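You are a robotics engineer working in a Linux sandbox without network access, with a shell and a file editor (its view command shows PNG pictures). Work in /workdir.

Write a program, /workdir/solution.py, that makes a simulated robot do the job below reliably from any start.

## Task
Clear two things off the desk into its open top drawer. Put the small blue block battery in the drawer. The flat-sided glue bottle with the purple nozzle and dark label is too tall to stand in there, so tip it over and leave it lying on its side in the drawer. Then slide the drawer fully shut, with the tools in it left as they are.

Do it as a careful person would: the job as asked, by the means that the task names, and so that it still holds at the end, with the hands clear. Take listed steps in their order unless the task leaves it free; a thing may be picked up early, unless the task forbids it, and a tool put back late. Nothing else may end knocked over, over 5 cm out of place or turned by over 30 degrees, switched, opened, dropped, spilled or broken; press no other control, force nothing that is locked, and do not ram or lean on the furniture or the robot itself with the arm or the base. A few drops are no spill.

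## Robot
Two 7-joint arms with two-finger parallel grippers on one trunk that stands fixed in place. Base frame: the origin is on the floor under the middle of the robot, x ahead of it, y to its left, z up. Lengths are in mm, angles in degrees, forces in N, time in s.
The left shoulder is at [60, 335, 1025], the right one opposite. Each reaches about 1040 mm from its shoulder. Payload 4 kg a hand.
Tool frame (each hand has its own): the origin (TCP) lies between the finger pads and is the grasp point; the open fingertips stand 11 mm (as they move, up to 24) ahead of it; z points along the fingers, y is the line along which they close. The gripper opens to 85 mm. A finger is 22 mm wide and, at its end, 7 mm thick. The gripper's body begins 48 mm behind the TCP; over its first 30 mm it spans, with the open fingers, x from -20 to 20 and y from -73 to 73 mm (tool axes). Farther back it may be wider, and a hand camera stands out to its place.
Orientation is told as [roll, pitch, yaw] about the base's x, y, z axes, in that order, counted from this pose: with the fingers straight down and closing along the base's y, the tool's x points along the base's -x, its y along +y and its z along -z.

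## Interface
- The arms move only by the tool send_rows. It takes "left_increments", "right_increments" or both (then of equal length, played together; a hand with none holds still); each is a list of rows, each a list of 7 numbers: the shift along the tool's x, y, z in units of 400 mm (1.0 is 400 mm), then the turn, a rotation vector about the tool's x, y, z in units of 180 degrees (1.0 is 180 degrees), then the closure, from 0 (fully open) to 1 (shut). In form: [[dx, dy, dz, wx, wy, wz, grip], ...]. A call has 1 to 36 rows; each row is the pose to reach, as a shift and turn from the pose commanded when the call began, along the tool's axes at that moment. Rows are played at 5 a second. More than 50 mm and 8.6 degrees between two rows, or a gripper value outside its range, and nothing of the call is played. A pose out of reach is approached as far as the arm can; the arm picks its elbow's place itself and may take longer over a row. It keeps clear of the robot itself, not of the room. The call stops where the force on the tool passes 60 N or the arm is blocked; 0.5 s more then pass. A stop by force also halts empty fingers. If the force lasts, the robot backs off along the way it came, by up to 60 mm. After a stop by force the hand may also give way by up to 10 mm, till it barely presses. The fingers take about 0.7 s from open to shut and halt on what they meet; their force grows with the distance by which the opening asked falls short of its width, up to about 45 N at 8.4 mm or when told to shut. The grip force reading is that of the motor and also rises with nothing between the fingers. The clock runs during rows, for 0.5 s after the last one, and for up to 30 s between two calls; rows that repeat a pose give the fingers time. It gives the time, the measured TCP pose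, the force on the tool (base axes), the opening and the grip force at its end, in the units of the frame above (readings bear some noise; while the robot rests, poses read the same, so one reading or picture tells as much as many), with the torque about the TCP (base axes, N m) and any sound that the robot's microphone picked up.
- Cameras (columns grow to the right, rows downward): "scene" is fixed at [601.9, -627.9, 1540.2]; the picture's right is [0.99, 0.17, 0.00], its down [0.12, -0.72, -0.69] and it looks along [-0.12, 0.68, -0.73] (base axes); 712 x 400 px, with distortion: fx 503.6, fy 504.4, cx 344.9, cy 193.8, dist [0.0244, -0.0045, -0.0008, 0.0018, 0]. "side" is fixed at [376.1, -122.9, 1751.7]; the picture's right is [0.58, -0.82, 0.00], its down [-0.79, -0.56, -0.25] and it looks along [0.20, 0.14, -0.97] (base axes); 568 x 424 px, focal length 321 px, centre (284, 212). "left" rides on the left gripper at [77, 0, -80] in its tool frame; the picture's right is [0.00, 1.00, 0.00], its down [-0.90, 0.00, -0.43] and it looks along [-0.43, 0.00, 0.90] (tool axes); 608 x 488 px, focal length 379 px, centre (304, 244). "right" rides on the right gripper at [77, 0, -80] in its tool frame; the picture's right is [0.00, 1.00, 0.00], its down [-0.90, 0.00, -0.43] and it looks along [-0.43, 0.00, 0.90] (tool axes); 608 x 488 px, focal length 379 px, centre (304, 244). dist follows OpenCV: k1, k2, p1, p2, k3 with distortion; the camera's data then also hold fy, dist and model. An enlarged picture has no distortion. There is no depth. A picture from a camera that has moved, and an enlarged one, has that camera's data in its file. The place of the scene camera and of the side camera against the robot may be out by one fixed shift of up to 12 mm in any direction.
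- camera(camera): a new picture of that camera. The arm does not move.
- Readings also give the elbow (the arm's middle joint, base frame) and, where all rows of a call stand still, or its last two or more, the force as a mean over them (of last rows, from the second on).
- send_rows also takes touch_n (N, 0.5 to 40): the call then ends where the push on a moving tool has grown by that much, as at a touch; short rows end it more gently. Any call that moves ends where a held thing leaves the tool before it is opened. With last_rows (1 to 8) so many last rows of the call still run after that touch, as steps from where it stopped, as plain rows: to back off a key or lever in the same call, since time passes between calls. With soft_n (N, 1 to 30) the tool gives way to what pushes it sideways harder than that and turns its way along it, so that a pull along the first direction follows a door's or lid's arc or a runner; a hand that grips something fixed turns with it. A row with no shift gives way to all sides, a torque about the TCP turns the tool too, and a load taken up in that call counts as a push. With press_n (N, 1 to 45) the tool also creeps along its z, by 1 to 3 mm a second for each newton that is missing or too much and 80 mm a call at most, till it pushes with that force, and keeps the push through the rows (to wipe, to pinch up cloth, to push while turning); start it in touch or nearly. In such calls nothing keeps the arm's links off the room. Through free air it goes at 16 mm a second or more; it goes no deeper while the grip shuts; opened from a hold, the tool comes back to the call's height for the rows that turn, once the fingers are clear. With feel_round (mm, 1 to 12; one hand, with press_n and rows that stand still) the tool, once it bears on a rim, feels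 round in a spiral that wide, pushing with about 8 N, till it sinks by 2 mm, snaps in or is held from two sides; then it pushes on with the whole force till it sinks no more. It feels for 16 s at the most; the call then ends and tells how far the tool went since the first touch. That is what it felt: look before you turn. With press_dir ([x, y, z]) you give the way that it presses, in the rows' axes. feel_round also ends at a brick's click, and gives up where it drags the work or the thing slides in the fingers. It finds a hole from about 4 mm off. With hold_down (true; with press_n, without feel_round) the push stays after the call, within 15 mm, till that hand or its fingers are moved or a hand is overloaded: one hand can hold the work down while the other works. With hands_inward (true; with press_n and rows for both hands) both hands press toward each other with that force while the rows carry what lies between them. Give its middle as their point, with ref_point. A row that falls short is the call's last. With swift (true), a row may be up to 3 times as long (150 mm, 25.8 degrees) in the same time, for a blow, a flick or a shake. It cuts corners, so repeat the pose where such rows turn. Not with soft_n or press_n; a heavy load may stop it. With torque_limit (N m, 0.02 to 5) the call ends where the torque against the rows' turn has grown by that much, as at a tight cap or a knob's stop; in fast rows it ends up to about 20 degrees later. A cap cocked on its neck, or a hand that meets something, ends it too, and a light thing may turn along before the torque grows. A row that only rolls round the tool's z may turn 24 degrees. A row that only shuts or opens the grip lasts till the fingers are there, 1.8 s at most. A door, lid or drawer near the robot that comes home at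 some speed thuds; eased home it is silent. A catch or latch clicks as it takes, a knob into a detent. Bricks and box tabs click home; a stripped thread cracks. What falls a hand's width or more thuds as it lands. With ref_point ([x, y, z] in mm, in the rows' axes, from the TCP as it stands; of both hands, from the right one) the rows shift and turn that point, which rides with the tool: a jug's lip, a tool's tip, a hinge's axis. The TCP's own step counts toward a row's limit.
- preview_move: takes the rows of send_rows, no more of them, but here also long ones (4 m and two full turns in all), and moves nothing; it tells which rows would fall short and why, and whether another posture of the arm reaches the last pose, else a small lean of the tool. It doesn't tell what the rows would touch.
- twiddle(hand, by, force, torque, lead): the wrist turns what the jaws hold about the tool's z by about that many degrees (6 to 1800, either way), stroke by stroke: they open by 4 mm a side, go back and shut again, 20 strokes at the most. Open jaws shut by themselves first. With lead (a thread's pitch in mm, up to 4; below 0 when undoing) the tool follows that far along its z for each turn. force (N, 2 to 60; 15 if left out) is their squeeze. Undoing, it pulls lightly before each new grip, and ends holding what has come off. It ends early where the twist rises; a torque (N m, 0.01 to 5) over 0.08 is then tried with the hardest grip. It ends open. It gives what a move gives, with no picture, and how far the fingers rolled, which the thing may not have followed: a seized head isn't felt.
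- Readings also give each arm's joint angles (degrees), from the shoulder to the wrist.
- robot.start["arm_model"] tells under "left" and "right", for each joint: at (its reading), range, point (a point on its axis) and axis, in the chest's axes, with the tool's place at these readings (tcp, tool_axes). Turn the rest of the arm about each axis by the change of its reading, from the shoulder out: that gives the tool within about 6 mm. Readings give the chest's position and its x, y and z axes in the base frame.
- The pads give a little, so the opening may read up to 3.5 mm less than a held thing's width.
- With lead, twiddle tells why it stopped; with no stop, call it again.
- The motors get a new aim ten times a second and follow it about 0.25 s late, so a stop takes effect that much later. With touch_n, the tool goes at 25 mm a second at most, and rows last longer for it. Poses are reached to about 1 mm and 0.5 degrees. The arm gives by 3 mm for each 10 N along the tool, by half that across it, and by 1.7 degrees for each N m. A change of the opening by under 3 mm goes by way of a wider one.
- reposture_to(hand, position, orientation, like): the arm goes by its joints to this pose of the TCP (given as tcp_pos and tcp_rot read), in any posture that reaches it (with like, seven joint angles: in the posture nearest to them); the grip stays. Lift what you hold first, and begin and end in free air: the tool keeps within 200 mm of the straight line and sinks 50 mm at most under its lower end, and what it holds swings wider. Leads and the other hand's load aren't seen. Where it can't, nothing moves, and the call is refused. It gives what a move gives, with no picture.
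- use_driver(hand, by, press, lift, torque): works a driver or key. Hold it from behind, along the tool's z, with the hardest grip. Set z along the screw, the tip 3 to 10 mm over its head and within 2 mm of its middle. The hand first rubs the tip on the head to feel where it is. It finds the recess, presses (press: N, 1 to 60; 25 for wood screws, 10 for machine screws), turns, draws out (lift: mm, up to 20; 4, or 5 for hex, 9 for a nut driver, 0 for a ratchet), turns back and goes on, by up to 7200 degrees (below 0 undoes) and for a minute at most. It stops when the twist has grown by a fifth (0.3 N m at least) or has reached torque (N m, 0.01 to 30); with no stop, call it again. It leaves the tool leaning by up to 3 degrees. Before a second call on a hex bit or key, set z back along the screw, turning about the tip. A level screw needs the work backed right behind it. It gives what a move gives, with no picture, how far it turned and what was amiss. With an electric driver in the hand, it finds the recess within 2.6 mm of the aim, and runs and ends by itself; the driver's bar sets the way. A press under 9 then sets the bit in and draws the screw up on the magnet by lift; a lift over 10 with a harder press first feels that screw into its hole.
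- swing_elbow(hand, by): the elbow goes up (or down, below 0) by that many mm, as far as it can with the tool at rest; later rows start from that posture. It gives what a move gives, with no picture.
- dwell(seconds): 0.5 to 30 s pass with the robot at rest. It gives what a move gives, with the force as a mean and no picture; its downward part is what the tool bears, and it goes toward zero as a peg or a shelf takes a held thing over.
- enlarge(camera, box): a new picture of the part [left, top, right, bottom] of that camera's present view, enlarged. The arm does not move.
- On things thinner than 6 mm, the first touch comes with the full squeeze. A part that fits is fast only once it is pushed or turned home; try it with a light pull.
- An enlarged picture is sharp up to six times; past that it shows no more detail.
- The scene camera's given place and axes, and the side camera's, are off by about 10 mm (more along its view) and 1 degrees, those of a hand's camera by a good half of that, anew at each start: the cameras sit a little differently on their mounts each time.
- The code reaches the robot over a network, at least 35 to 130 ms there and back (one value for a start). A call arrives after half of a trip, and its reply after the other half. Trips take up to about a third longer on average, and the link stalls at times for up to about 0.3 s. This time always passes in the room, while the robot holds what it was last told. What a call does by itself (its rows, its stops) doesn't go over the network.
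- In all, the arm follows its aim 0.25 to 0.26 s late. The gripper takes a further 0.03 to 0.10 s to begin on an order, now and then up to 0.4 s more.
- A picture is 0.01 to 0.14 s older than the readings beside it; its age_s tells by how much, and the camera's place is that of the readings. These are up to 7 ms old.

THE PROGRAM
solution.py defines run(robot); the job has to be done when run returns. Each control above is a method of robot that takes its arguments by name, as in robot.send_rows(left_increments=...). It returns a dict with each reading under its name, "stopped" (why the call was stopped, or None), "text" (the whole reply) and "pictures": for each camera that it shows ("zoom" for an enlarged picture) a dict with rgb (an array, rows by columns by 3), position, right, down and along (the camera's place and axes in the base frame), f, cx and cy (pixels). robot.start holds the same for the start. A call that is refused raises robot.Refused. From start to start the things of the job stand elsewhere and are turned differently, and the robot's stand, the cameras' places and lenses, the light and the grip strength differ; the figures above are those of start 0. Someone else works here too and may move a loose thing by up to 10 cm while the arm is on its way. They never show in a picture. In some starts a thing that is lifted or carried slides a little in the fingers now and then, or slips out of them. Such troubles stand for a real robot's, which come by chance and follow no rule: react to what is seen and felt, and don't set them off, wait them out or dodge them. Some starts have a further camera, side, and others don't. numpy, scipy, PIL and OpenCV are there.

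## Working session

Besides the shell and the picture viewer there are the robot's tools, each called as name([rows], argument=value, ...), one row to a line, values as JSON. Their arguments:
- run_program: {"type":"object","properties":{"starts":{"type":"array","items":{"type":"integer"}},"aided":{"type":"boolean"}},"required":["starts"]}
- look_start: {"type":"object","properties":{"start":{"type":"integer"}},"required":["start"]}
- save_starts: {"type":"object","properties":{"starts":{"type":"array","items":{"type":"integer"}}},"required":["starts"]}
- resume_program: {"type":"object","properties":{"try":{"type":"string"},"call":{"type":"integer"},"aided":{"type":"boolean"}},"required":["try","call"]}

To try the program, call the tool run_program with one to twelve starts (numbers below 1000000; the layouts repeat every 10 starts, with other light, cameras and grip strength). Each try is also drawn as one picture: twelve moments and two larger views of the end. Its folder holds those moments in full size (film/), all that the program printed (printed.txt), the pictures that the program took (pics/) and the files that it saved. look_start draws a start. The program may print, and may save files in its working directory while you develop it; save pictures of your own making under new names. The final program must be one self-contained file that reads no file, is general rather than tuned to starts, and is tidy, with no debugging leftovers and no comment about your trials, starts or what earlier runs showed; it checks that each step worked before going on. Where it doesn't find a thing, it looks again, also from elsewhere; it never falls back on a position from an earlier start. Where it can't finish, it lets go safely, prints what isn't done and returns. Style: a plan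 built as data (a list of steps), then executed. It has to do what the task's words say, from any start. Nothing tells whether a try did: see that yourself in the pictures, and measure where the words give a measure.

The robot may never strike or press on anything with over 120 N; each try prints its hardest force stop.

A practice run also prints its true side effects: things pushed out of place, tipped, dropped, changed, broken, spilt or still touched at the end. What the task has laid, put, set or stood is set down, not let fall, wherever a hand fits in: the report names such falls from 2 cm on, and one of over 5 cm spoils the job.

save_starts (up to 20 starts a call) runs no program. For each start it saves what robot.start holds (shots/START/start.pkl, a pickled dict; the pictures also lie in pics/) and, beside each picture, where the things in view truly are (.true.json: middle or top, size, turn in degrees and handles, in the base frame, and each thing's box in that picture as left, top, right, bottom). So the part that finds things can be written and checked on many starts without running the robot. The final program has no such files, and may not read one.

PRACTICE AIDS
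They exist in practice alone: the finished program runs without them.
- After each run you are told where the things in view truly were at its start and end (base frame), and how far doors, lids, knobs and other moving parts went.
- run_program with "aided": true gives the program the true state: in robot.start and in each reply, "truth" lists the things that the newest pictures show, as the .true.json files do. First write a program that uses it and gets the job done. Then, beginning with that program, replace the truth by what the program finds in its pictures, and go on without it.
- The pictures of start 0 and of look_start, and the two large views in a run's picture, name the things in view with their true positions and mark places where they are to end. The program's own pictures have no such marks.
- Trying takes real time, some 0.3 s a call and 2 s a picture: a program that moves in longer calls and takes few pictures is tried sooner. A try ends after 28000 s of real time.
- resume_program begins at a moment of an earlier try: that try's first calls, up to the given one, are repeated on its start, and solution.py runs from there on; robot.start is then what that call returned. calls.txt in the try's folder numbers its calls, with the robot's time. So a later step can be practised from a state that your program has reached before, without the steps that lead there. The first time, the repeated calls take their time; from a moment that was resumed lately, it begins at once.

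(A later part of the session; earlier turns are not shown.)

```bash
cd /workdir && cat src/10_geometry.py src/20_robot.py src/30_views.py
```

```text
"""Put the block battery and the glue bottle (lying) into the desk drawer, then shut it.

Lengths are in mm, angles in degrees, forces in N.  Poses are 4 x 4 matrices in the base frame.
The desk frame stands on the desk top's front edge, over the middle of the drawer, with x pointing
into the desk and z up.
"""
import itertools
from collections import namedtuple
from dataclasses import dataclass
from functools import lru_cache, partial

import cv2
import numpy as np
from scipy import ndimage
from scipy.optimize import least_squares
from scipy.spatial.transform import Rotation

HANDS = ("left", "right")
X, Y, Z = np.eye(3)


class Setback(Exception):
    """A step did not go as planned; it may be tried again."""


# ---------------------------------------------------------------------------------- geometry

def unit(v):
    v = np.asarray(v, float)
    return v / np.maximum(np.linalg.norm(v, axis=-1, keepdims=True), 1e-9)


def pose(position=(0, 0, 0), rotation=np.eye(3)):
    position, rotation = np.asarray(position, float), np.asarray(rotation, float)
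    out = np.zeros(np.broadcast_shapes(position.shape[:-1], rotation.shape[:-2]) + (4, 4))
    out[..., :3, :3], out[..., :3, 3], out[..., 3, 3] = rotation, position, 1
    return out


def turn(vector):
    """The pose(s) that turn by the given rotation vector(s), in degrees."""
    vector = np.asarray(vector, float)
    matrices = Rotation.from_rotvec(vector.reshape(-1, 3), degrees=True).as_matrix()
    return pose(rotation=matrices.reshape(vector.shape[:-1] + (3, 3)))


def yawed(angles):
    return turn(np.asarray(angles, float)[..., None] * Z)


def facing(position, z_axis, x_hint):
    z_axis = unit(z_axis)
    y_axis = unit(np.cross(z_axis, x_hint))
    return pose(position, np.stack([np.cross(y_axis, z_axis), y_axis, z_axis], -1))


def inverse(frame):
    back = np.swapaxes(frame[..., :3, :3], -1, -2)
    return pose(-(back @ frame[..., :3, 3:])[..., 0], back)


def carried(frame, points):
    """Points (n x 3) of the given frame(s), told in the outer frame."""
    return points @ np.swapaxes(frame[..., :3, :3], -1, -2) + frame[..., None, :3, 3]


def raised(frame, by):
    return pose(by * Z) @ frame


def backed(tool, by):
    """The tool pose, drawn back along its fingers."""
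    return tool @ pose(-by * Z)


def twisted(frame, by):
    """The pose, turned on the spot about the vertical."""
    return pose(frame[:3, 3], (yawed(by) @ frame)[:3, :3])


def at_height(frame, height):
    return raised(frame, height - frame[2, 3])


def difference(start, end):
    """The shift and the rotation vector from one pose to another, in the first one's axes."""
    step = inverse(start) @ end
    spin = Rotation.from_matrix(step[..., :3, :3].reshape(-1, 3, 3)).as_rotvec(degrees=True)
    return step[..., :3, 3], spin.reshape(step.shape[:-2] + (3,))


def apart(start, end):
    return tuple(np.linalg.norm(part, axis=-1) for part in difference(start, end))


def between(start, end, shares):
    shift, spin = difference(start, end)
    shares = np.asarray(shares, float)[:, None]
    return start @ pose(shares * shift) @ turn(shares * spin)


def densified(path, mm=20, degrees=8):
    parts = [path[0][None]]
    for start, end in zip(path, path[1:]):
        shift, spin = apart(start, end)
        count = int(np.ceil(max(shift / mm, spin / degrees, 1e-3)))
        parts.append(between(start, end, np.arange(1, count + 1) / count))
    return np.concatenate(parts)


def grid(*axes):
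    return np.stack(np.meshgrid(*axes, indexing="ij"), -1).reshape(-1, len(axes)).astype(float)


def batches(array, size):
    return np.array_split(array, len(array) // size + 1)


def corners(low, high):
    return grid(*zip(low, high))


def box_edges(low, high, spacing):
    """Points along the twelve edges of a box, with each edge's direction and two face normals."""
    low, high, found = np.array(low, float), np.array(high, float), []
    for axis, first, second in itertools.product(range(3), (-1, 1), (-1, 1)):
        along, a, b = np.roll(np.eye(3), -axis, 0)
        count = int(np.ceil((high - low)[axis] / spacing))
        start = np.where(first * a + second * b > 0, high, low)
        piece = along * (high - low) / count
        found += [(start + (k + 0.5) * piece, piece, first * a, second * b) for k in range(count)]
    return np.array(found)


# ------------------------------------------------------------------------------------- robot

FINGERS_DOWN = np.diag([-1.0, 1.0, -1.0])
OPEN = 85.0
WRIST_BACK = 310.0
CAMERA_MOUNT = facing((77, 0, -80), (-0.4315, 0, 0.9021), Y)
SWIVELS = (0, 25, 50)
ROBOT_STAND = ((-90, -470, 0), (180, 470, 760))


def tip_reach(gap):
    """How far the fingertips stand ahead of the TCP at this opening."""
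    return float(np.interp(gap, (0, 21, 42, 65, 85), (24, 23.5, 21.5, 17, 11)))


def finger_boxes(gap):
    """Pad, finger, its link and the knuckle, on both sides, as boxes in the tool frame."""
    inner, tip, knuckle = gap / 2, tip_reach(gap), np.interp(gap, (0, 65), (63, 73))
    boxes = [((-11, inner, tip - 37), (11, inner + 7, tip)),
             ((-11, inner + 7, tip - 42), (11, inner + 14, tip - 6)),
             ((-18, inner, tip - 58), (18, inner + 30, tip - 42)),
             ((-18, 40, -92), (18, knuckle, -48))]
    return boxes + [((a[0], -b[1], a[2]), (b[0], -a[1], b[2])) for a, b in boxes]


@lru_cache
def hand_balls(gap):
    """Balls (x, y, z, radius) that cover the hand and wrist, in the tool frame."""
    body = [((-20, -40, -100), (20, 40, -48)), ((-55, -18, -119), (-30, 18, -82)),
            ((66, -13, -114), (99, 13, -82)), ((35, -47, -165), (80, 47, -140))]
    points = np.concatenate([part for box in finger_boxes(gap) + body
                             for part in (corners(*box), box_edges(*box, 28)[:, 0])])
    wrist = [(0, 0, z, 40) for z in range(-125, -260, -22)] + [(0, 0, -305, 60)]
    return np.vstack([np.c_[points, np.zeros(len(points))], wrist])


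class Arm:
    """A shoulder-elbow-wrist model of one arm, to rank poses before the robot previews them."""

    def __init__(self, hand, start):
        model = start["arm_model"][hand]
        points = np.array(model["point"]) + start["chest position"]
        self.side = 1 if hand == "left" else -1
        self.shoulder = points[1]
        self.upper = np.linalg.norm(points[3] - points[1])
        self.fore = np.linalg.norm(points[5] - points[3])
        self.limits = np.array(model["range"])

    def span(self, poses):
        return poses[..., :3, 3] - WRIST_BACK * poses[..., :3, 2] - self.shoulder

    def joints(self, poses, swivel):
        """Joint angles and the elbow's place, with the elbow swung outward from straight up."""
        span = self.span(poses)
        length = np.clip(np.linalg.norm(span, axis=-1, keepdims=True),
                         self.upper - self.fore + 1, self.upper + self.fore - 1)
        line = unit(span)
        left = unit(np.cross(Z, line))
        angle = np.radians(swivel) * self.side
        bulge = np.cos(angle) * np.cross(line, left) + np.sin(angle) * left
        ahead = (self.upper ** 2 - self.fore ** 2 + length ** 2) / (2 * length)
        elbow = ahead * line + np.sqrt(np.maximum(self.upper ** 2 - ahead ** 2, 0)) * bulge
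        hinge = np.cross(bulge, line)
        upper, fore = (facing((0, 0, 0), d, np.cross(hinge, d))[..., :3, :3]
                       for d in (elbow, length * line - elbow))
        hand = np.swapaxes(fore, -1, -2) @ poses[..., :3, :3] @ np.diag([-1.0, -1.0, 1.0])
        bend = np.arccos(np.clip(np.sum(upper[..., 2] * fore[..., 2], -1), -1, 1))
        angles = np.stack([*self._roll_bend_roll(upper), bend, *self._roll_bend_roll(hand)], -1)
        signs = (-self.side, 1, self.side, 1, self.side, 1, self.side)
        return np.degrees(angles) * signs, elbow + self.shoulder

    @staticmethod
    def _roll_bend_roll(r):
        return (np.arctan2(r[..., 1, 2], r[..., 0, 2]), np.arccos(np.clip(r[..., 2, 2], -1, 1)),
                np.arctan2(r[..., 2, 1], -r[..., 2, 0]))

    def slack(self, poses):
        """How far (about in mm) the poses lie within the arm's reach."""
        stretch = self.upper + self.fore - np.linalg.norm(self.span(poses), axis=-1)
        bends = [(self.limits[1::2, 1] - self.joints(poses, swivel)[0][..., 1::2]).min(-1)
                 for swivel in SWIVELS[::2]]
        return np.minimum(stretch, 3 * np.max(bends, 0))

    def drawn_in(self, frame, spare=40):
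        """The pose, moved level toward the shoulder if the arm would be too far stretched there."""
        span = self.span(frame)
        level = np.sqrt(max((self.upper + self.fore - spare) ** 2 - span[2] ** 2, 0))
        return pose(-max(np.hypot(*span[:2]) - level, 0) * unit(span * (1, 1, 0))) @ frame

    def postures(self, path):
        """(margin in degrees, joint angles at the start) of postures to follow a path, best first."""
        poses, found = densified(path, 20, 4), []
        for swivel, flipped in itertools.product(SWIVELS, (False, True)):
            angles = self.joints(poses, swivel)[0]
            if flipped:
                angles = angles * (1, 1, 1, 1, 1, -1, 1) + (0, 0, 0, 0, 180, 0, 180)
            angles = np.unwrap((angles + 180) % 360 - 180, period=360, axis=0)
            margin = (self.limits[:, 1] - np.abs(angles)).min(0)
            found.append((min(margin[::2].min(), 3 * margin[1::2].min(), 50 - swivel / 5), angles[0]))
        return sorted(found, key=lambda item: -item[0])


class Driver:
    """Moves the hands along paths of poses and keeps the latest readings."""

    def __init__(self, robot):
        self.robot = robot
        self.readings = dict(robot.start)
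        self.arms = {hand: Arm(hand, robot.start) for hand in HANDS}
        self.asked_gap = {hand: self.gap(hand) for hand in HANDS}

    def tool(self, hand):
        rotation = Rotation.from_euler("xyz", self.readings[hand + "_tcp_rot"], degrees=True)
        return pose(self.readings[hand + "_tcp_pos"], rotation.as_matrix() @ FINGERS_DOWN)

    def gap(self, hand):
        return self.readings[hand + "_finger_gap"]

    def elbow_is_inward(self, hand):
        arm = self.arms[hand]
        return (self.readings[hand + "_elbow"][1] - arm.shoulder[1]) * arm.side < -30

    def _call(self, control, **arguments):
        try:
            reply = getattr(self.robot, control)(**arguments)
        except self.robot.Refused as refusal:
            raise Setback(f"the robot refused {control}: {refusal}") from None
        self.readings.update(reply)
        return reply

    def _rows(self, hand, poses):
        shift, spin = difference(self.tool(hand), np.asarray(poses))
        closure = np.full(len(shift), np.clip(1 - self.asked_gap[hand] / OPEN, 0, 1))
        return {hand + "_increments": np.c_[shift / 400, spin / 180, closure].tolist()}

    def can_follow(self, hand, path):
        poses = densified([self.tool(hand), *path], 400, 60)[1:]
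        try:
            reply = self._call("preview_move", **self._rows(hand, poses))
        except Setback:
            return False
        return "fall short" not in reply["text"]

    def move(self, hand, path, speed=220, **guard):
        """Go along the path, easing in and out.  Returns why it stopped early, if it did."""
        poses = densified([self.tool(hand), *path], speed / 100, min(0.3, 0.05 + speed / 500))
        shift, spin = apart(poses[:-1], poses[1:])
        rows = np.cumsum(np.maximum(shift / (speed / 5), spin / min(7.5, 1 + speed / 25)))
        calls = int(max(rows[-1] / 32, spin.sum() / 170)) + 1
        count = int(rows[-1] / calls) + 3
        pace = np.minimum(np.minimum(np.arange(1, count + 1), np.arange(count, 0, -1)), 3)
        for call in range(calls):
            marks = rows[-1] * (call + np.r_[np.cumsum(pace) / pace.sum(), 1]) / calls
            aims = poses[1 + np.minimum(np.searchsorted(rows, marks), len(rows) - 1)]
            stopped = self._call("send_rows", **self._rows(hand, aims), **guard)["stopped"]
            if stopped or np.greater(apart(self.tool(hand), aims[-1]), (8, 3)).any():
                return stopped or "it fell short"
        return None

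    def follow(self, hand, path, speed=220, **guard):
        stopped = self.move(hand, path, speed, **guard)
        if stopped:
            raise Setback(f"the {hand} hand was stopped on its way: {stopped}")

    def reposture(self, hand, target, like):
        """Go by the joints to the target, in a posture like the given one.  Returns whether it did."""
        angles = Rotation.from_matrix(target[:3, :3] @ FINGERS_DOWN).as_euler("xyz", degrees=True)
        try:
            return not self._call("reposture_to", hand=hand, position=target[:3, 3].tolist(),
                                  orientation=angles.tolist(), like=like.tolist())["stopped"]
        except Setback:
            return False

    def set_gap(self, hand, gap):
        self.asked_gap[hand] = gap
        self._call("send_rows", **self._rows(hand, [self.tool(hand)] * 3))
        return self.gap(hand)

    def is_holding(self, hand):
        """Whether something keeps the fingers from closing as far as they are asked to."""
        return self.set_gap(hand, self.asked_gap[hand]) > self.asked_gap[hand] + 3

    def picture(self, camera):
        return self._call("camera", camera=camera)["pictures"][camera]


# ---------------------------------------------------------------------------------- pictures

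WARM, BLUE, PURPLE, DARK, ANY = range(5)


class View:
    """One undistorted picture with its camera; a hand's own fingers are masked out."""

    def __init__(self, picture, hand=None, gap=OPEN):
        self.hand, self.gap = hand, gap
        self.given = pose(picture["position"],
                          np.stack([picture[k] for k in ("right", "down", "along")], 1))
        self.focal = np.array([picture["f"], picture.get("fy", picture["f"])])
        self.centre = np.array([picture["cx"], picture["cy"]]) - 0.5
        self.rgb = np.ascontiguousarray(picture["rgb"])
        if "dist" in picture:
            lens = np.vstack([np.c_[np.diag(self.focal), self.centre], Z])
            self.rgb = cv2.undistort(self.rgb, lens, np.array(picture["dist"], float))
        r, g, b = cv2.split(np.log(cv2.GaussianBlur(self.rgb.astype(np.float32), (0, 0), 0.7) + 12))
        self.colours = cv2.merge([r - b, np.minimum(b - g, 2 * (g - r) + 0.1),
                                  np.minimum(r - g, b - g), -(r + g + b) / 3])
        self._features = None
        self.correct(None)

    def correct(self, error):
        """Apply the camera's mounting error (None while it isn't known)."""
        offset = np.eye(4) if error is None else pose(error[:3]) @ turn(error[3:])
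        self.frame = self.given @ offset
        self.eye = self.frame[:3, 3]
        fingers = np.zeros(self.rgb.shape[:2], np.uint8)
        if self.hand:
            for box in finger_boxes(self.gap):
                seen = carried(inverse(CAMERA_MOUNT @ offset), corners(*box))
                cv2.fillConvexPoly(fingers, cv2.convexHull(np.int32(self._pixels(seen))), 1)
            fingers = cv2.dilate(fingers, np.ones((45 if error is None else 11,) * 2, np.uint8))
        self.open = fingers == 0

    def _pixels(self, seen):
        return seen[..., :2] / np.maximum(seen[..., 2:], 1.0) * self.focal + self.centre

    def project(self, points):
        return self._pixels((points - self.eye) @ self.frame[:3, :3])

    def sights(self, pixels):
        """Unit directions of pixels in the camera's own axes."""
        flat = (np.asarray(pixels, float) - self.centre) / self.focal
        return unit(np.concatenate([flat, np.ones(flat.shape[:-1] + (1,))], -1))

    def ray(self, pixels):
        return self.sights(pixels) @ self.frame[:3, :3].T

    def at_level(self, pixel, height):
        ray = self.ray(pixel)
        return self.eye + ray * (height - self.eye[2]) / min(ray[2], -1e-3)

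    def sample(self, points, image=None):
        """The colours (or another image's values) at these points, and which of them show."""
        pixels = self.project(points.reshape(-1, 3)).astype(np.float32)
        size = self.open.shape[::-1]
        cells = np.clip(pixels + 0.5, 0, np.subtract(size, 1)).astype(int)
        shows = ((pixels > 1) & (pixels < np.subtract(size, 2))).all(1)
        shows &= self.open[cells[:, 1], cells[:, 0]]
        rows = np.pad(pixels, ((0, 1024 - len(pixels) % 1024), (0, 0))).reshape(-1, 1024, 2)
        values = cv2.remap(self.colours if image is None else image, rows, None, cv2.INTER_LINEAR)
        values = values.reshape(rows.size // 2, -1)[:len(pixels)]
        return values.reshape(points.shape[:-1] + values.shape[-1:]), shows.reshape(points.shape[:-1])

    def blobs(self, channel, level):
        """(pixel, area) of the patches in which a colour channel passes the level."""
        mask = np.uint8((self.colours[..., channel] > level) & self.open)
        mask = cv2.morphologyEx(mask, cv2.MORPH_CLOSE, np.ones((5, 5), np.uint8))
        _, _, stats, middles = cv2.connectedComponentsWithStats(mask)
        return [(m, s[4]) for m, s in zip(middles[1:], stats[1:]) if s[4] >= 12]

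    def features(self):
        if self._features is None:
            grey = cv2.cvtColor(self.rgb, cv2.COLOR_RGB2GRAY)
            sift = cv2.SIFT_create(1500, contrastThreshold=0.01, enable_precise_upscale=True)
            points, descriptors = sift.detectAndCompute(grey, np.uint8(self.open))
            self._features = self.sights(np.reshape([p.pt for p in points], (-1, 2))), descriptors
        return self._features


def sight_errors(first, second, a, b):
    """By how many degrees matched lines of sight from two camera poses miss each other."""
    a, b = a @ first[:3, :3].T, b @ second[:3, :3].T
    baseline = unit(second[:3, 3] - first[:3, 3])
    across_a, across_b = np.cross(baseline, a), np.cross(baseline, b)
    return np.degrees(np.sum(across_a * b, 1) / np.sqrt(np.sum(across_a ** 2 + across_b ** 2, 1)))


def matched_sights(first, second):
    (a, a_marks), (b, b_marks) = first.features(), second.features()
    if min(len(a), len(b)) < 2 or np.linalg.norm(first.eye - second.eye) < 30:
        return a[:0], b[:0]
    pairs = np.array([(best.queryIdx, best.trainIdx)
                      for best, other in cv2.BFMatcher().knnMatch(a_marks, b_marks, k=2)
                      if best.distance < 0.78 * other.distance], int).reshape(-1, 2)
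    a, b = a[pairs[:, 0]], b[pairs[:, 1]]
    plausible = np.abs(sight_errors(first.given, second.given, a, b)) < 2
    return a[plausible], b[plausible]


def mounting_errors(views):
    """Each hand camera's error (shift, turn) that makes the views agree, and its doubt in mm."""
    pairs = [(first, second, *matched_sights(first, second))
             for first, second in itertools.combinations(views, 2)]
    pairs = [pair for pair in pairs if len(pair[2]) >= 8]
    usual = np.tile([5, 5, 5, 0.5, 0.5, 0.5], 2)
    noise = 0.05

    def misfit(errors):
        offset = {hand: pose(e[:3]) @ turn(e[3:]) for hand, e in zip(HANDS, errors.reshape(2, 6))}
        return np.concatenate([sight_errors(first.given @ offset[first.hand],
                                            second.given @ offset[second.hand], a, b) / noise
                               for first, second, a, b in pairs] + [errors / usual / 2])

    errors = np.zeros(12)
    for tolerance in (10, 3, 1):
        fit = least_squares(misfit, errors, loss="cauchy", f_scale=tolerance, x_scale=usual)
        errors = fit.x
    spread = np.sqrt(np.diag(np.linalg.inv(fit.jac.T @ fit.jac + np.diag(usual ** -2.0))))
    doubt = (spread / usual * 5).reshape(2, 6).max(1)
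    return dict(zip(HANDS, errors.reshape(2, 6))), dict(zip(HANDS, doubt))


class Outline:
    """Short edge pieces of a model, scored by the colour step that pictures show across them.

    A piece is (middle, extent, normal, normal) and counts where just one of its two faces is
    turned to the camera.  A marking on the surface has no second normal, and runs anticlockwise.
    """

    def __init__(self, *groups):
        """Each group is (pieces, the colour channel in which the inside stands out)."""
        pieces = np.concatenate([pieces for pieces, _ in groups])
        self.middle, self.piece, self.first, self.second = pieces.transpose(1, 0, 2)
        self.channel = np.concatenate([np.full(len(pieces), channel) for pieces, channel in groups])
        self.outward = np.where(self.second.any(1, keepdims=True), self.first + self.second,
                                np.cross(self.piece, self.first))

    def evidence(self, poses, view, probe):
        """For each pose: the summed colour steps, the length seen and the whole length (pixels)."""
        eyes = inverse(poses)[:, :3] @ np.r_[view.eye, 1]
        first, second = (eyes @ n.T > np.sum(n * self.middle, 1) for n in (self.first, self.second))
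        which, edge = np.nonzero(first != second)
        sight = self.middle[edge] - eyes[which]
        distance = np.linalg.norm(sight, axis=1)
        across = np.cross(self.piece[edge], sight) / distance[:, None]
        length = np.linalg.norm(across, axis=1) + 1e-9
        pixel = distance / view.focal[0]
        side = np.sign(np.sum(across * self.outward[edge], 1))
        across *= (side * np.maximum(probe, 1.3 * pixel) / length)[:, None]
        rotation = poses[which, :3, :3]
        middle = np.einsum("nij,nj->ni", rotation, self.middle[edge]) + poses[which, :3, 3]
        across = np.einsum("nij,nj->ni", rotation, across)
        (inside, outside), shows = view.sample(np.stack([middle - across, middle + across]))
        step = (inside - outside) / (0.12, 0.3, 0.25, 0.4)
        step = np.c_[step, np.hypot(step[:, WARM], 1.5 * step[:, DARK])]
        step = step[np.arange(len(edge)), self.channel[edge]]
        weight = length / np.maximum(pixel, 0.5)
        seen = weight * shows.all(0)
        return np.array([np.bincount(which, w, len(poses))
                         for w in (seen * step / np.sqrt(1 + step ** 2), seen, weight)])

    def score(self, poses, views, probe=1.0):
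        """The mean colour step along the outline, up to 1; parts out of sight weigh a little."""
        steps, seen, whole = np.hstack([sum(self.evidence(batch, view, probe) for view in views)
                                        for batch in batches(poses, 150)])
        return steps / (0.9 * seen + 0.1 * whole + 1)

    def fitted(self, start, views, spread, axes=np.eye(3), rounds=7):
        """The best pose near start and its score; spread bounds shift and turn along the axes."""
        size = np.median(np.linalg.norm(self.middle, axis=1))

        def merit(poses, spread):
            probe = 0.7 * max(spread[:3].max(), np.radians(spread[3:].max()) * size / 2)
            return self.score(poses, views, min(probe, 6.0))

        found = searched(merit, start, spread, pose(start[:3, 3], axes), rounds)
        return found, self.score(found[None], views, 1.5)[0]


def searched(merit, start, spread, pivot, rounds):
    """The pose of greatest merit near start, by ever closer samples of shifts and turns about the pivot."""
    def varied(changes):
        return pivot @ pose(changes[:, :3]) @ turn(changes[:, 3:]) @ inverse(pivot) @ start

    random = np.random.default_rng(0)
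    mean, spread = np.zeros(6), np.array(spread, float)
    count = 20 * np.count_nonzero(spread)
    for _ in range(rounds):
        changes = np.vstack([mean, mean + spread * random.standard_normal((count, 6))])
        best = changes[np.argsort(-merit(varied(changes), spread))[:count // 7 + 2]]
        scatter = np.sqrt(np.mean((best - (mean + best.mean(0)) / 2) ** 2, 0))
        mean, spread = best.mean(0), 0.3 * spread + 0.7 * scatter
    return varied(mean[None])[0]
```

```bash
cd /workdir && cat src/40_models.py src/50_room.py src/60_look.py
```

```text
# ------------------------------------------------------------------------------------ models

# The desk, in the desk frame; the drawer, in a frame that lies on the face of its front panel.
DESK_HEIGHT, DESK_THICKNESS, DESK_END = 750.0, 25.0, -230.0
DESK_WORK_DEPTH, DESK_WORK_WIDTH = 420.0, 760.0
PANEL_SHUT, FULL_TRAVEL = 40.0, 380.0
PANEL = ((0, -208, -183), (18, 208, -31))
HANDLE = ((-41, -86, -97), (0, 86, -83))
DRAWER_INSIDE, DRAWER_OUTSIDE, DRAWER_FRONT, DRAWER_BACK = 168.0, 180.0, 30.0, 400.0
DRAWER_RIM, DRAWER_FLOOR = -58.0, -156.0


def desk_edge_outline():
    edges = box_edges((0, -200, -DESK_THICKNESS), (700, 700, 0), 15)
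    return Outline((edges[edges[:, 0, 0] == 0], WARM))


def drawer_outline():
    panel = box_edges(*PANEL, 12)
    panel = panel[(panel[:, 0, 2] > -110) | (panel[:, 0, 0] == 0)]
    walls = box_edges((40, -DRAWER_OUTSIDE, -168), (220, DRAWER_OUTSIDE, DRAWER_RIM - 3), 12)
    return Outline((panel, WARM), (walls[walls[:, 1, 0] > 0], ANY))


def lofted(sections, angles):
    """Rings of points round z, from rows of (z, half width, half thickness, squareness)."""
    z, a, b, power = np.array(sections, float).T[..., None]
    cos, sin = np.cos(np.radians(angles)), np.sin(np.radians(angles))
    radius = (np.abs(cos) ** power + np.abs(sin) ** power) ** (-1 / power)
    return np.stack([a * radius * cos, b * radius * sin, z + 0 * cos], -1)


def ring_edges(rings, rims=slice(None)):
    """Edge pieces of the surface through the rings, in the form that box_edges gives."""
    around, upward = np.roll(rings, -1, 1) - rings, np.diff(rings, axis=0)
    faces = unit(np.cross(around[:-1] + around[1:], upward + np.roll(upward, -1, 1)))
    capped = np.concatenate([faces[:1] * 0 - Z, faces, faces[:1] * 0 + Z])
    sides = np.stack([rings[:-1] + upward / 2, upward, faces, np.roll(faces, 1, 1)], 2)
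    rounds = np.stack([rings + around / 2, around, capped[:-1], capped[1:]], 2)
    return np.concatenate([sides, rounds[rims]]).reshape(-1, 4, 3)


def marking_edges(line):
    """Edge pieces along a line on an oval body; what it marks lies to its left."""
    piece = np.diff(line, axis=0)
    middle = line[:-1] + piece / 2
    return np.stack([middle, piece, unit(middle * (0.4, 1, 0)), 0 * middle], 1)


def label_edges(rings):
    """Edge pieces round a label that covers these (open) rings."""
    return marking_edges(np.concatenate([rings[0, :-1], rings[:-1, -1], rings[-1, :0:-1], rings[::-1, 0]]))


def grasps_round(closing_axis, approaches, points, depths):
    """Tool poses in a thing's frame, from both sides and with the camera either way round."""
    return np.array([side @ facing(point - depth * unit(way), way, np.cross(closing_axis, way) * sign)
                     for way, point, depth, sign, side in itertools.product(
                         approaches, np.array(points, float), depths, (1, -1), yawed([0, 180]))])


@dataclass(eq=False)
class Thing:
    """A loose thing; its z runs from foot to top."""
    name: str
    outline: Outline
    surface: np.ndarray      # points on its surface
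    colour: int              # the channel in which it stands out ...
    core: np.ndarray         # ... at these points
    tinted: tuple            # convex parts of that colour, by which it is watched in the hand
    unseen_slide: float      # how far it may slide down in the fingers unnoticed
    rests: tuple             # poses in which it rests on the plane z = 0
    stowed: tuple            # those of them to give it in the drawer
    grasps: np.ndarray       # tool poses in its frame, and for each of them ...
    widths: np.ndarray       # ... what lies between the pads
    drawbacks: np.ndarray    # ... and how much speaks against it
    pose: np.ndarray = None
    located: bool = False    # whether a look has borne out the pose since it was last disturbed
    fell: bool = False       # whether it came to its place by slipping from the hand
    false_alarms: int = 0    # how often it seemed to have been moved and hadn't


def pitched(way, angles):
    """The level direction, tipped downward by each of the angles."""
    angles = np.radians(angles)[:, None]
    return np.cos(angles) * way - np.sin(angles) * Z


def low_grasps(closing_axis, up, height):
    """Grasps at many slants on a block that lies this high, with the fingertips just off the ground."""
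    sideways, grasps = np.abs(np.cross(closing_axis, up)), []
    for slant in np.radians(np.arange(-60, 61, 15)):
        tip = (4 + 11 * abs(np.sin(slant)) - height / 2) * up + 10 * np.sin(slant) * sideways
        way = np.sin(slant) * sideways - np.cos(slant) * up
        grasps.append(grasps_round(closing_axis, [way], [tip], [tip_reach(21)]))
    return np.concatenate(grasps)


def block_battery():
    half = np.array([13, 8.75, 22.5])
    rests = pose(22.5 * Z), pose(8.75 * Z) @ turn(90 * X), pose(13 * Z) @ turn(90 * Y)
    sets = [(grasps_round(closing, pitched(way, range(0, 91, 15)), [(0, 0, 0)], (11, 15)), closing)
            for closing, way in ((Y, X), (X, Y))]
    sets += [(low_grasps(closing, up, 2 * half @ up), closing)
             for closing, up in ((Y, X), (X, Y), (Z, X), (Z, Y))]
    grasps = np.concatenate([grasps for grasps, _ in sets])
    widths = np.concatenate([np.full(len(grasps), 2 * half @ closing) for grasps, closing in sets])
    drawbacks = 0.7 * (np.linalg.norm(grasps[:, :3, 3], axis=1) - 11) + 0.01 * (widths - 17.5) ** 2
    return Thing("battery", Outline((box_edges(0.4 - half, half - 0.4, 4), BLUE)),
                 box_edges(-half, half, 9)[:, 0], BLUE, grid((-9, 0, 9), (-6, 0, 6), (-18, 0, 18)),
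                 (), 28.0, rests, rests, grasps, widths, drawbacks)


def glue_bottle():
    def oval(heights):
        return [(z, 33, 21, 2.7) for z in heights]

    body = lofted([(-59.5, 30.5, 18.5, 2.7), *oval(np.linspace(-56, 33, 10)), (42, 30.3, 20.2, 2.6),
                   (50, 24.8, 17.3, 2.4), (60, 17.5, 14.5, 2.2), (69, 12.8, 12.5, 2)], range(0, 360, 12))
    cap = lofted([(z, 14.1, 14.1, 2) for z in (72, 77, 83, 88)], range(0, 360, 15))
    nozzle = lofted([(91 + 6 * k, *[6.6 - 0.8 * k] * 2, 2) for k in range(5)], range(0, 360, 30))
    front = lofted(oval(np.linspace(-47, 28, 10)), np.linspace(207.5, 332.5, 11))
    back = lofted(oval(np.linspace(-42.3, 17, 8)), np.linspace(36.5, 143.5, 9))
    outline = Outline((ring_edges(body, slice(-1)), ANY), (ring_edges(cap, slice(1, None)), PURPLE),
                      (marking_edges(np.vstack([cap[0], cap[0, :1]])), PURPLE),
                      (ring_edges(nozzle, slice(1, None)), PURPLE),
                      (label_edges(front), DARK), (label_edges(back), DARK))
    surface = np.vstack([*body[[0, 1, 3, 5, 7, 9, 10, 12, 13], ::2], *cap[::3, ::2], *nozzle[2::2, ::2]])
    upright, flat = pose(60 * Z), pose(21 * Z) @ turn(-90 * X)
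    wide = np.concatenate([
        grasps_round(X, pitched(Y, [-30, -15, 0, 8, 15, 22, 30]), [(0, 0, z) for z in (-12, -2, 8)], (4,)),
        grasps_round(X, pitched(Y, [-45, -60]), [(0, 0, -25)], (6,)),
        grasps_round(X, pitched(Y, [45]), [(0, 0, 12)], (14,))])
    narrow = grasps_round(Y, pitched(X, [15, 30]), [(0, 0, 0), (0, 0, 15)], (9,))
    grasps, widths = np.concatenate([wide, narrow]), np.repeat([66.0, 42.0], [len(wide), len(narrow)])
    height, camera_down = grasps[:, 2, 3], grasps[:, 2, 0] < 0
    drawbacks = 0.15 * np.abs(height + 6) + 0.3 * np.maximum(height - 10, 0) + 4.0 * camera_down
    lying = flat, flat @ yawed(180)
    return Thing("glue bottle", outline, surface, PURPLE, grid((-7, 0, 7), (-7, 0, 7), (77, 85, 93)),
                 (np.vstack([cap[0], cap[-1], nozzle[0]]), np.vstack(nozzle[::4])), 12.0,
                 (upright, *lying), lying, grasps, widths, drawbacks)


# -------------------------------------------------------------------------------------- room

CELL = 2.0                                 # of the floor plan in which obstacles are kept
MAP_LOW, MAP_SIZE = np.array([-100.0, -900.0]), (720, 1000)
FAR = 60.0                                 # clearances are not told beyond this

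Clutter = namedtuple("Clutter", "obstacles taken")
NO_CLUTTER = Clutter([], np.zeros((0, 3)))


def map_cells(points):
    cells = np.clip(((points[..., :2] - MAP_LOW) / CELL + 0.5).astype(int), 0, np.subtract(MAP_SIZE, 1))
    return cells[..., 0] * MAP_SIZE[1] + cells[..., 1]


def distance_map(mask):
    return np.minimum(cv2.distanceTransform(np.uint8(mask == 0), cv2.DIST_L2, 5), 500) * CELL


def fill_hull(mask, cells):
    outline = cv2.convexHull(np.int32(np.clip(cells[:, 1::-1], -1e4, 1e4) * 16))
    return cv2.fillConvexPoly(mask, outline, 1, shift=4)


def footprint(points):
    return fill_hull(np.zeros(MAP_SIZE, np.uint8), (points[:, :2] - MAP_LOW) / CELL)


def prisms(solids):
    """Upright obstacles (distance map, bottom, top) round sets of points."""
    masks = {}
    for points in solids:
        levels = round(points[:, 2].min()), round(points[:, 2].max())
        masks[levels] = masks.get(levels, 0) | footprint(points)
    return [(distance_map(mask), *levels) for levels, mask in masks.items()]


def scattered(points, bottom, top):
    """An upright obstacle over single points."""
    mask = np.zeros(MAP_SIZE, np.uint8)
    mask.flat[map_cells(points)] = 1
    return distance_map(mask), bottom, top


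def clearance(obstacles, poses, balls):
    """For each pose, the least distance from the balls (or points) to any obstacle, up to FAR."""
    radii = balls[:, 3] if balls.shape[1] == 4 else 0
    least = []
    for batch in batches(poses.reshape(-1, 4, 4), 100):
        points = carried(batch, balls[:, :3])
        cells, height = map_cells(points), points[..., 2].astype(np.float32)
        squares = np.full(height.shape, 1e6, np.float32)
        for distance, bottom, top in obstacles:
            beyond = np.maximum(np.maximum(np.float32(bottom) - height, height - np.float32(top)), 0)
            np.minimum(squares, distance.take(cells) ** 2 + beyond ** 2, out=squares)
        least.append((np.sqrt(squares) - radii).min(1, initial=FAR))
    return np.concatenate(least).reshape(poses.shape[:-2])


def lowest(poses, balls):
    """For each pose, the height of the lowest of the balls (or points)."""
    radii = balls[:, 3] if balls.shape[1] == 4 else 0
    heights = [(batch[:, 2, :3] @ balls[:, :3].T - radii).min(1) + batch[:, 2, 3]
               for batch in batches(poses.reshape(-1, 4, 4), 500)]
    return np.concatenate(heights).reshape(poses.shape[:-2])


def desk_solids(desk):
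    """The desk top, what stands at its back, the chest under it and the robot's stand."""
    boxes = [((0, DESK_END, -DESK_THICKNESS), (800, 1400, 0)),
             ((DESK_WORK_DEPTH, DESK_END, 0), (800, 1400, 450)),
             ((PANEL_SHUT + 18, -210, -700), (800, 210, DRAWER_FLOOR - 20)),
             ((PANEL_SHUT + 18, -210, -700), (800, -DRAWER_OUTSIDE, -DESK_THICKNESS)),
             ((PANEL_SHUT + 18, DRAWER_OUTSIDE, -700), (800, 210, -DESK_THICKNESS))]
    return [carried(desk, corners(*box)) for box in boxes] + [corners(*ROBOT_STAND)]


def drawer_solids(drawer):
    inner, outer = DRAWER_INSIDE, DRAWER_OUTSIDE
    boxes = [PANEL, HANDLE,
             ((18, -outer, -170), (DRAWER_BACK, outer, DRAWER_FLOOR)),
             ((18, inner, -170), (DRAWER_BACK, outer, DRAWER_RIM)),
             ((18, -outer, -170), (DRAWER_BACK, -inner, DRAWER_RIM)),
             ((18, -outer, -170), (DRAWER_FRONT, outer, DRAWER_RIM))]
    return [carried(drawer, corners(*box)) for box in boxes]


@dataclass
class Surface:
    """A level rectangle on which things may rest."""
    frame: np.ndarray
    low: tuple
    high: tuple

    @property
    def level(self):
        return self.frame[2, 3]

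    def holds(self, point, margin=0):
        local = carried(inverse(self.frame), point[None])[0, :2]
        return bool(np.all((local > np.add(self.low, margin)) & (local < np.subtract(self.high, margin))))

    def points(self, spacing):
        xs, ys = (np.arange(low, high, spacing) for low, high in zip(self.low, self.high))
        return carried(self.frame, grid(xs, ys, [0])).reshape(len(xs), len(ys), 3)

    def hidden(self, eye, solids):
        """Which of its map cells lie behind the solids, seen from the eye."""
        mask = np.zeros(self.points(CELL).shape[:2], np.uint8)
        eye = carried(inverse(self.frame), eye[None])[0]
        for points in solids:
            points = carried(inverse(self.frame), points)
            if 10 < points[:, 2].max() < eye[2] - 10:
                stretch = eye[2] / (eye[2] - np.maximum(points[:, 2:], 0))
                fill_hull(mask, ((eye + (points - eye) * stretch)[:, :2] - self.low) / CELL)
        return cv2.dilate(mask, np.ones((7, 7), np.uint8)) > 0


def flattened(view, surface, solids):
    """The view over the surface's cells: its fine detail, where it shows, and where it isn't plain."""
    colours, shows = view.sample(surface.points(CELL))
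    shows &= ~surface.hidden(view.eye, solids)
    if shows.sum() < 500:
        return 0 * colours, shows & False, shows & False
    colours = colours[tuple(ndimage.distance_transform_edt(~shows, None, False, True))]
    colours -= np.median(colours[shows], 0)
    shade = np.uint8(np.clip(128 + 80 * colours[..., DARK], 0, 255))
    odd = (colours[..., DARK] > 0.7) | (np.linalg.norm(colours[..., :DARK], axis=-1) > 0.33)
    odd |= cv2.subtract(shade, np.minimum(cv2.medianBlur(shade, 21), cv2.medianBlur(shade, 45) + 3)) > 12
    for thin, contrast in ((cv2.MORPH_BLACKHAT, 25), (cv2.MORPH_TOPHAT, 14)):
        odd |= cv2.morphologyEx(shade, thin, np.ones((11, 11), np.uint8)) > contrast
    odd = cv2.morphologyEx(np.uint8(odd), cv2.MORPH_CLOSE, np.ones((5, 5), np.uint8)) > 0
    return (colours - cv2.GaussianBlur(colours, (0, 0), 1.5)) * shows[..., None], shows, odd & shows


def clutter(views, surface, solids):
    """What lies on the surface: as obstacles, and as the points that aren't known to be bare.

    A patch is what looks odd in every view; its height is that at which the views agree on it.
    """
    points = surface.points(CELL)
    details, shows, odd = (np.array(part) for part in zip(*(flattened(v, surface, solids) for v in views)))
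    bare = (shows & ~odd).any(0)
    patches, count = ndimage.label(ndimage.binary_opening(odd.any(0) & ~bare, np.ones((2, 2))))
    around = ndimage.maximum_filter(patches, 3)
    cells, levels, agreement = np.argwhere(around), np.arange(0, 81, 4), []
    for level in levels:
        seen = []
        for view, detail in zip(views, details):
            eye = carried(inverse(surface.frame), view.eye[None])[0]
            foot = (eye[:2] - surface.low) / CELL
            behind = np.rint(foot + (cells - foot) * eye[2] / (eye[2] - level)).astype(int)
            seen.append(detail[tuple(np.clip(behind, 0, np.subtract(bare.shape, 1)).T)])
        products = (np.sum(seen, 0) ** 2 - np.sum(np.square(seen), 0)).sum(1)
        agreement.append(np.bincount(around[tuple(cells.T)], products, count + 1))
    agreement = np.array(agreement)
    heights = np.max(levels[:, None] * (agreement > 0.6 * agreement.max(0)), 0)
    distinct = (agreement.max(0) > 4)[patches] & (patches > 0)
    tops = np.array([0, 24, 40, 75])[np.digitize(heights, (6, 22, 38))][patches] * distinct
    obstacles = [scattered(points[tops == top], surface.level, surface.level + top)
                 for top in np.unique(tops[tops > 0])]
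    return Clutter(obstacles, points[distinct | ~shows.any(0)])


class Room:
    """What is known of the furniture, of what lies on it and of the two things."""

    def __init__(self, things):
        self.things = things
        self.desk = self.drawer = None
        self.desk_clutter = self.drawer_clutter = NO_CLUTTER

    def forget_contents(self):
        """What is in the drawer goes along with it, and is in the hand's way no longer."""
        self.drawer_clutter = NO_CLUTTER
        for thing in self.things:
            thing.pose = None

    @property
    def opening(self):
        return PANEL_SHUT - (inverse(self.desk) @ self.drawer)[0, 3]

    def drawer_at(self, openings):
        return self.desk @ pose((PANEL_SHUT - np.asarray(openings, float))[..., None] * X)

    @property
    def desk_top(self):
        return Surface(self.desk, (6, DESK_END + 6), (DESK_WORK_DEPTH, DESK_WORK_WIDTH))

    @property
    def drawer_floor(self):
        """As much of it as lies in the open."""
        return Surface(raised(self.drawer, DRAWER_FLOOR), (DRAWER_FRONT + 6, 6 - DRAWER_INSIDE),
                       (max(self.opening - PANEL_SHUT, 60), DRAWER_INSIDE - 6))

    def is_over_desk(self, frame):
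        return frame[2, 3] > self.desk[2, 3] and (inverse(self.desk) @ frame)[0, 3] > 0

    def surface_under(self, frame):
        return self.desk_top if self.is_over_desk(frame) else self.drawer_floor

    def things_after(self, thing):
        return self.things[self.things.index(thing) + 1:]

    def thing_solids(self, without=None):
        return [carried(thing.pose, thing.surface) for thing in self.things
                if thing is not without and thing.pose is not None]

    def is_inside_drawer(self, thing):
        """Whether the thing lies in the drawer, low enough to pass under the desk."""
        x, y, z = carried(inverse(self.drawer) @ thing.pose, thing.surface).T
        return x.min() > DRAWER_FRONT - 8 and np.abs(y).max() < DRAWER_INSIDE + 8 and z.max() < DRAWER_RIM

    def in_sight(self, thing, eye):
        """Whether nothing known stands between the eye and the thing."""
        lines = np.linspace(eye, carried(thing.pose, thing.core), 50).reshape(-1, 3)
        return clearance(self.obstacles(without=thing), np.eye(4)[None], lines)[0] > 0

    def furniture(self):
        if self.desk is None:
            return [corners(*ROBOT_STAND)]
        return desk_solids(self.desk) + drawer_solids(self.drawer)

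    def obstacles(self, without=None):
        return (prisms(self.furniture() + self.thing_solids(without))
                + self.desk_clutter.obstacles + self.drawer_clutter.obstacles)


# ------------------------------------------------------------------------------------ seeing

HIGH = 290.0
TINT = 0.12


def viewpoints(target, distances, tilts=(5, 20, 35, 50)):
    """Tool poses from which the hand camera looks at the target."""
    distance, tilt, side, roll = grid(distances, tilts, range(0, 360, 30), range(0, 360, 30)).T
    camera = pose(target) @ yawed(side) @ turn((180 - tilt)[:, None] * Y) @ yawed(roll - side)
    camera = camera @ pose(-distance[:, None] * Z) @ turn(-5 * X)
    return camera @ inverse(CAMERA_MOUNT)


def find_desk(views, rough):
    """The desk and drawer frames and how well the drawer's outline fits, searched from scratch."""
    edge, front = desk_edge_outline(), drawer_outline()
    yaw, distance = grid(np.arange(-80, 81, 2.5), np.arange(300, 1000, 12)).T
    lines = yawed(yaw) @ pose(np.c_[distance, 0 * yaw - 150, 0 * yaw + DESK_HEIGHT])
    line = lines[edge.score(lines, views, 14).argmax()]      # the desk's edge, or else the drawer's front
    fronts = line @ pose(grid(np.arange(-370, 60, 10), np.arange(-700, 800, 12), [0]))
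    drawer = fronts[front.score(fronts, views, 7).argmax()]
    drawer, _ = front.fitted(drawer, views, (6, 15, 0, 0, 0, 2), drawer[:3, :3])
    drawer, quality = front.fitted(drawer, views, (2, 3, 0 if rough else 3, 0, 0, 0.4), drawer[:3, :3])
    edges = drawer @ pose(grid(np.arange(80, 380, 2), [0], [0]))
    desk = edges[edge.score(edges, views, 6 if rough else 3).argmax()]
    desk, _ = edge.fitted(desk, views, (2, 0, 0, 0, 0, 0), desk[:3, :3])
    return desk, drawer, quality


def colour_share(thing, frame, views):
    """How much of the thing's colour shows where it should at this pose; None if that is out of sight."""
    samples = [view.sample(carried(frame, thing.core)) for view in views]
    coloured = np.concatenate([colours[shows, thing.colour] > TINT for colours, shows in samples])
    return min(1, coloured.mean() / 0.55) if len(coloured) > len(thing.core) / 3 else None


def certainty(thing, frame, views):
    """How well the views bear out the thing at this pose, by its outline and its colour."""
    steps, seen, whole = sum(thing.outline.evidence(frame[None], view, 1.5) for view in views)[:, 0]
    due = whole * min(0.6, 1.5 / len(views))
    return steps / max(seen, due, 1) * (colour_share(thing, frame, views) or 0)


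def resting_guesses(thing, views, surfaces):
    """A few rough poses of the thing on the surfaces, from the patches of its colour."""
    guesses = []
    for view in views:
        patches = view.blobs(thing.colour, TINT + 0.02)
        for (pixel, area), surface, rest in itertools.product(patches, surfaces, thing.rests):
            landmark = carried(rest, thing.core).mean(0)
            spot = view.at_level(pixel, surface.level + landmark[2])
            size = np.sqrt(area) * np.linalg.norm(spot - view.eye) / view.focal[0]
            if 12 < size < 60 and surface.holds(spot, -30):
                guesses.append(pose(spot) @ yawed(np.arange(0, 360, 18)) @ pose(-landmark) @ rest)
    scores = [thing.outline.score(turned, views, 4) for turned in guesses]
    distinct = []
    for k in np.argsort([-score.max() for score in scores])[:5]:
        guess = guesses[k][scores[k].argmax()]
        if not any(np.less(apart(guess, other), (8, 20)).all() for other in distinct):
            distinct.append(guess)
    return distinct


def locate(thing, views, surfaces):
    """The pose of the thing on one of the surfaces that best fits the views, and its certainty."""
    fits = [thing.outline.fitted(guess, views, (5, 5, 0, 0, 0, 14), rounds=4)[0]
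            for guess in resting_guesses(thing, views, surfaces)]
    if not fits:
        return None, 0.0
    rough = max(fits, key=lambda fit: certainty(thing, fit, views))
    landmark = pose(carried(rough, thing.core).mean(0))
    swung = landmark @ yawed(np.arange(-18, 19)) @ inverse(landmark) @ rough
    starts = [poses[thing.outline.score(poses, views, 1.5).argmax()] for poses in (swung, swung @ yawed(180))]
    found, _ = max((thing.outline.fitted(start, views, (1.5, 1.5, 0, 0, 0, 3), rounds=5) for start in starts),
                   key=lambda fit: fit[1])
    return found, certainty(thing, found, views)


def locate_askew(thing, views, surfaces):
    """The same for a thing that may lie on, or lean against, something else."""
    flat, sure = locate(thing, views, surfaces)
    if flat is None:
        return None, 0.0
    rough, _ = max((thing.outline.fitted(raised(flat, by), views, (6, 6, 8, 16, 16, 10), rounds=10)
                    for by in (0, 15)), key=lambda fit: fit[1])
    askew, _ = thing.outline.fitted(rough, views, (1.5, 1.5, 2, 5, 5, 4))
    surer = certainty(thing, askew, views)
    return (askew, surer) if surer > sure + 0.07 else (flat, sure)


def tint_overlap(thing, frames, view):
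    """For each pose: how well the thing's tinted parts cover what shows its colour, up to 1."""
    shows = view.open[::2, ::2]
    seen = (view.colours[::2, ::2, thing.colour] > TINT) & shows
    overlaps = []
    for parts in zip(*(view.project(carried(frames, part))[..., ::-1] / 2 for part in thing.tinted)):
        mask = np.zeros(seen.shape, np.uint8)
        for part in parts:
            fill_hull(mask, part)
        mask = (mask > 0) & shows
        overlaps.append(np.count_nonzero(mask & seen) / (np.count_nonzero(mask | seen) + 0.03 * seen.size))
    return np.array(overlaps)


def held_pose(thing, view, tool, grasp):
    """The pose of the held thing, which may have slid and swung between the pads, if it is in sight."""
    def merit(frames, _spread=None):
        shift, spin = apart(tool, frames @ grasp)
        likeness = tint_overlap(thing, frames, view) + thing.outline.score(frames, [view], 1.5)
        return likeness - 0.003 * shift - 0.016 * spin

    expected = tool @ inverse(grasp)
    pads = facing(tool[:3, 3], expected[:3, 2], np.cross(tool[:3, 1], expected[:3, 2]))
    across, along, skew, pitch = grid(range(-16, 17, 4), range(-42, 10, 3), (-16, -8, 0, 8, 16),
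                                      (-14, -7, 0, 7, 14)).T[..., None]
    guesses = pads @ turn(skew * X + pitch * Y) @ pose(across * X + along * Z) @ inverse(pads) @ expected
    fits = np.array([searched(merit, guess, (2, 0, 2, 2, 2, 0), pads, 7)
                     for guess in (expected, *guesses[np.argsort(-merit(guesses))[:2]])])
    merits = merit(fits)
    return fits[merits.argmax()] if merits.max() > 0.35 else expected
```

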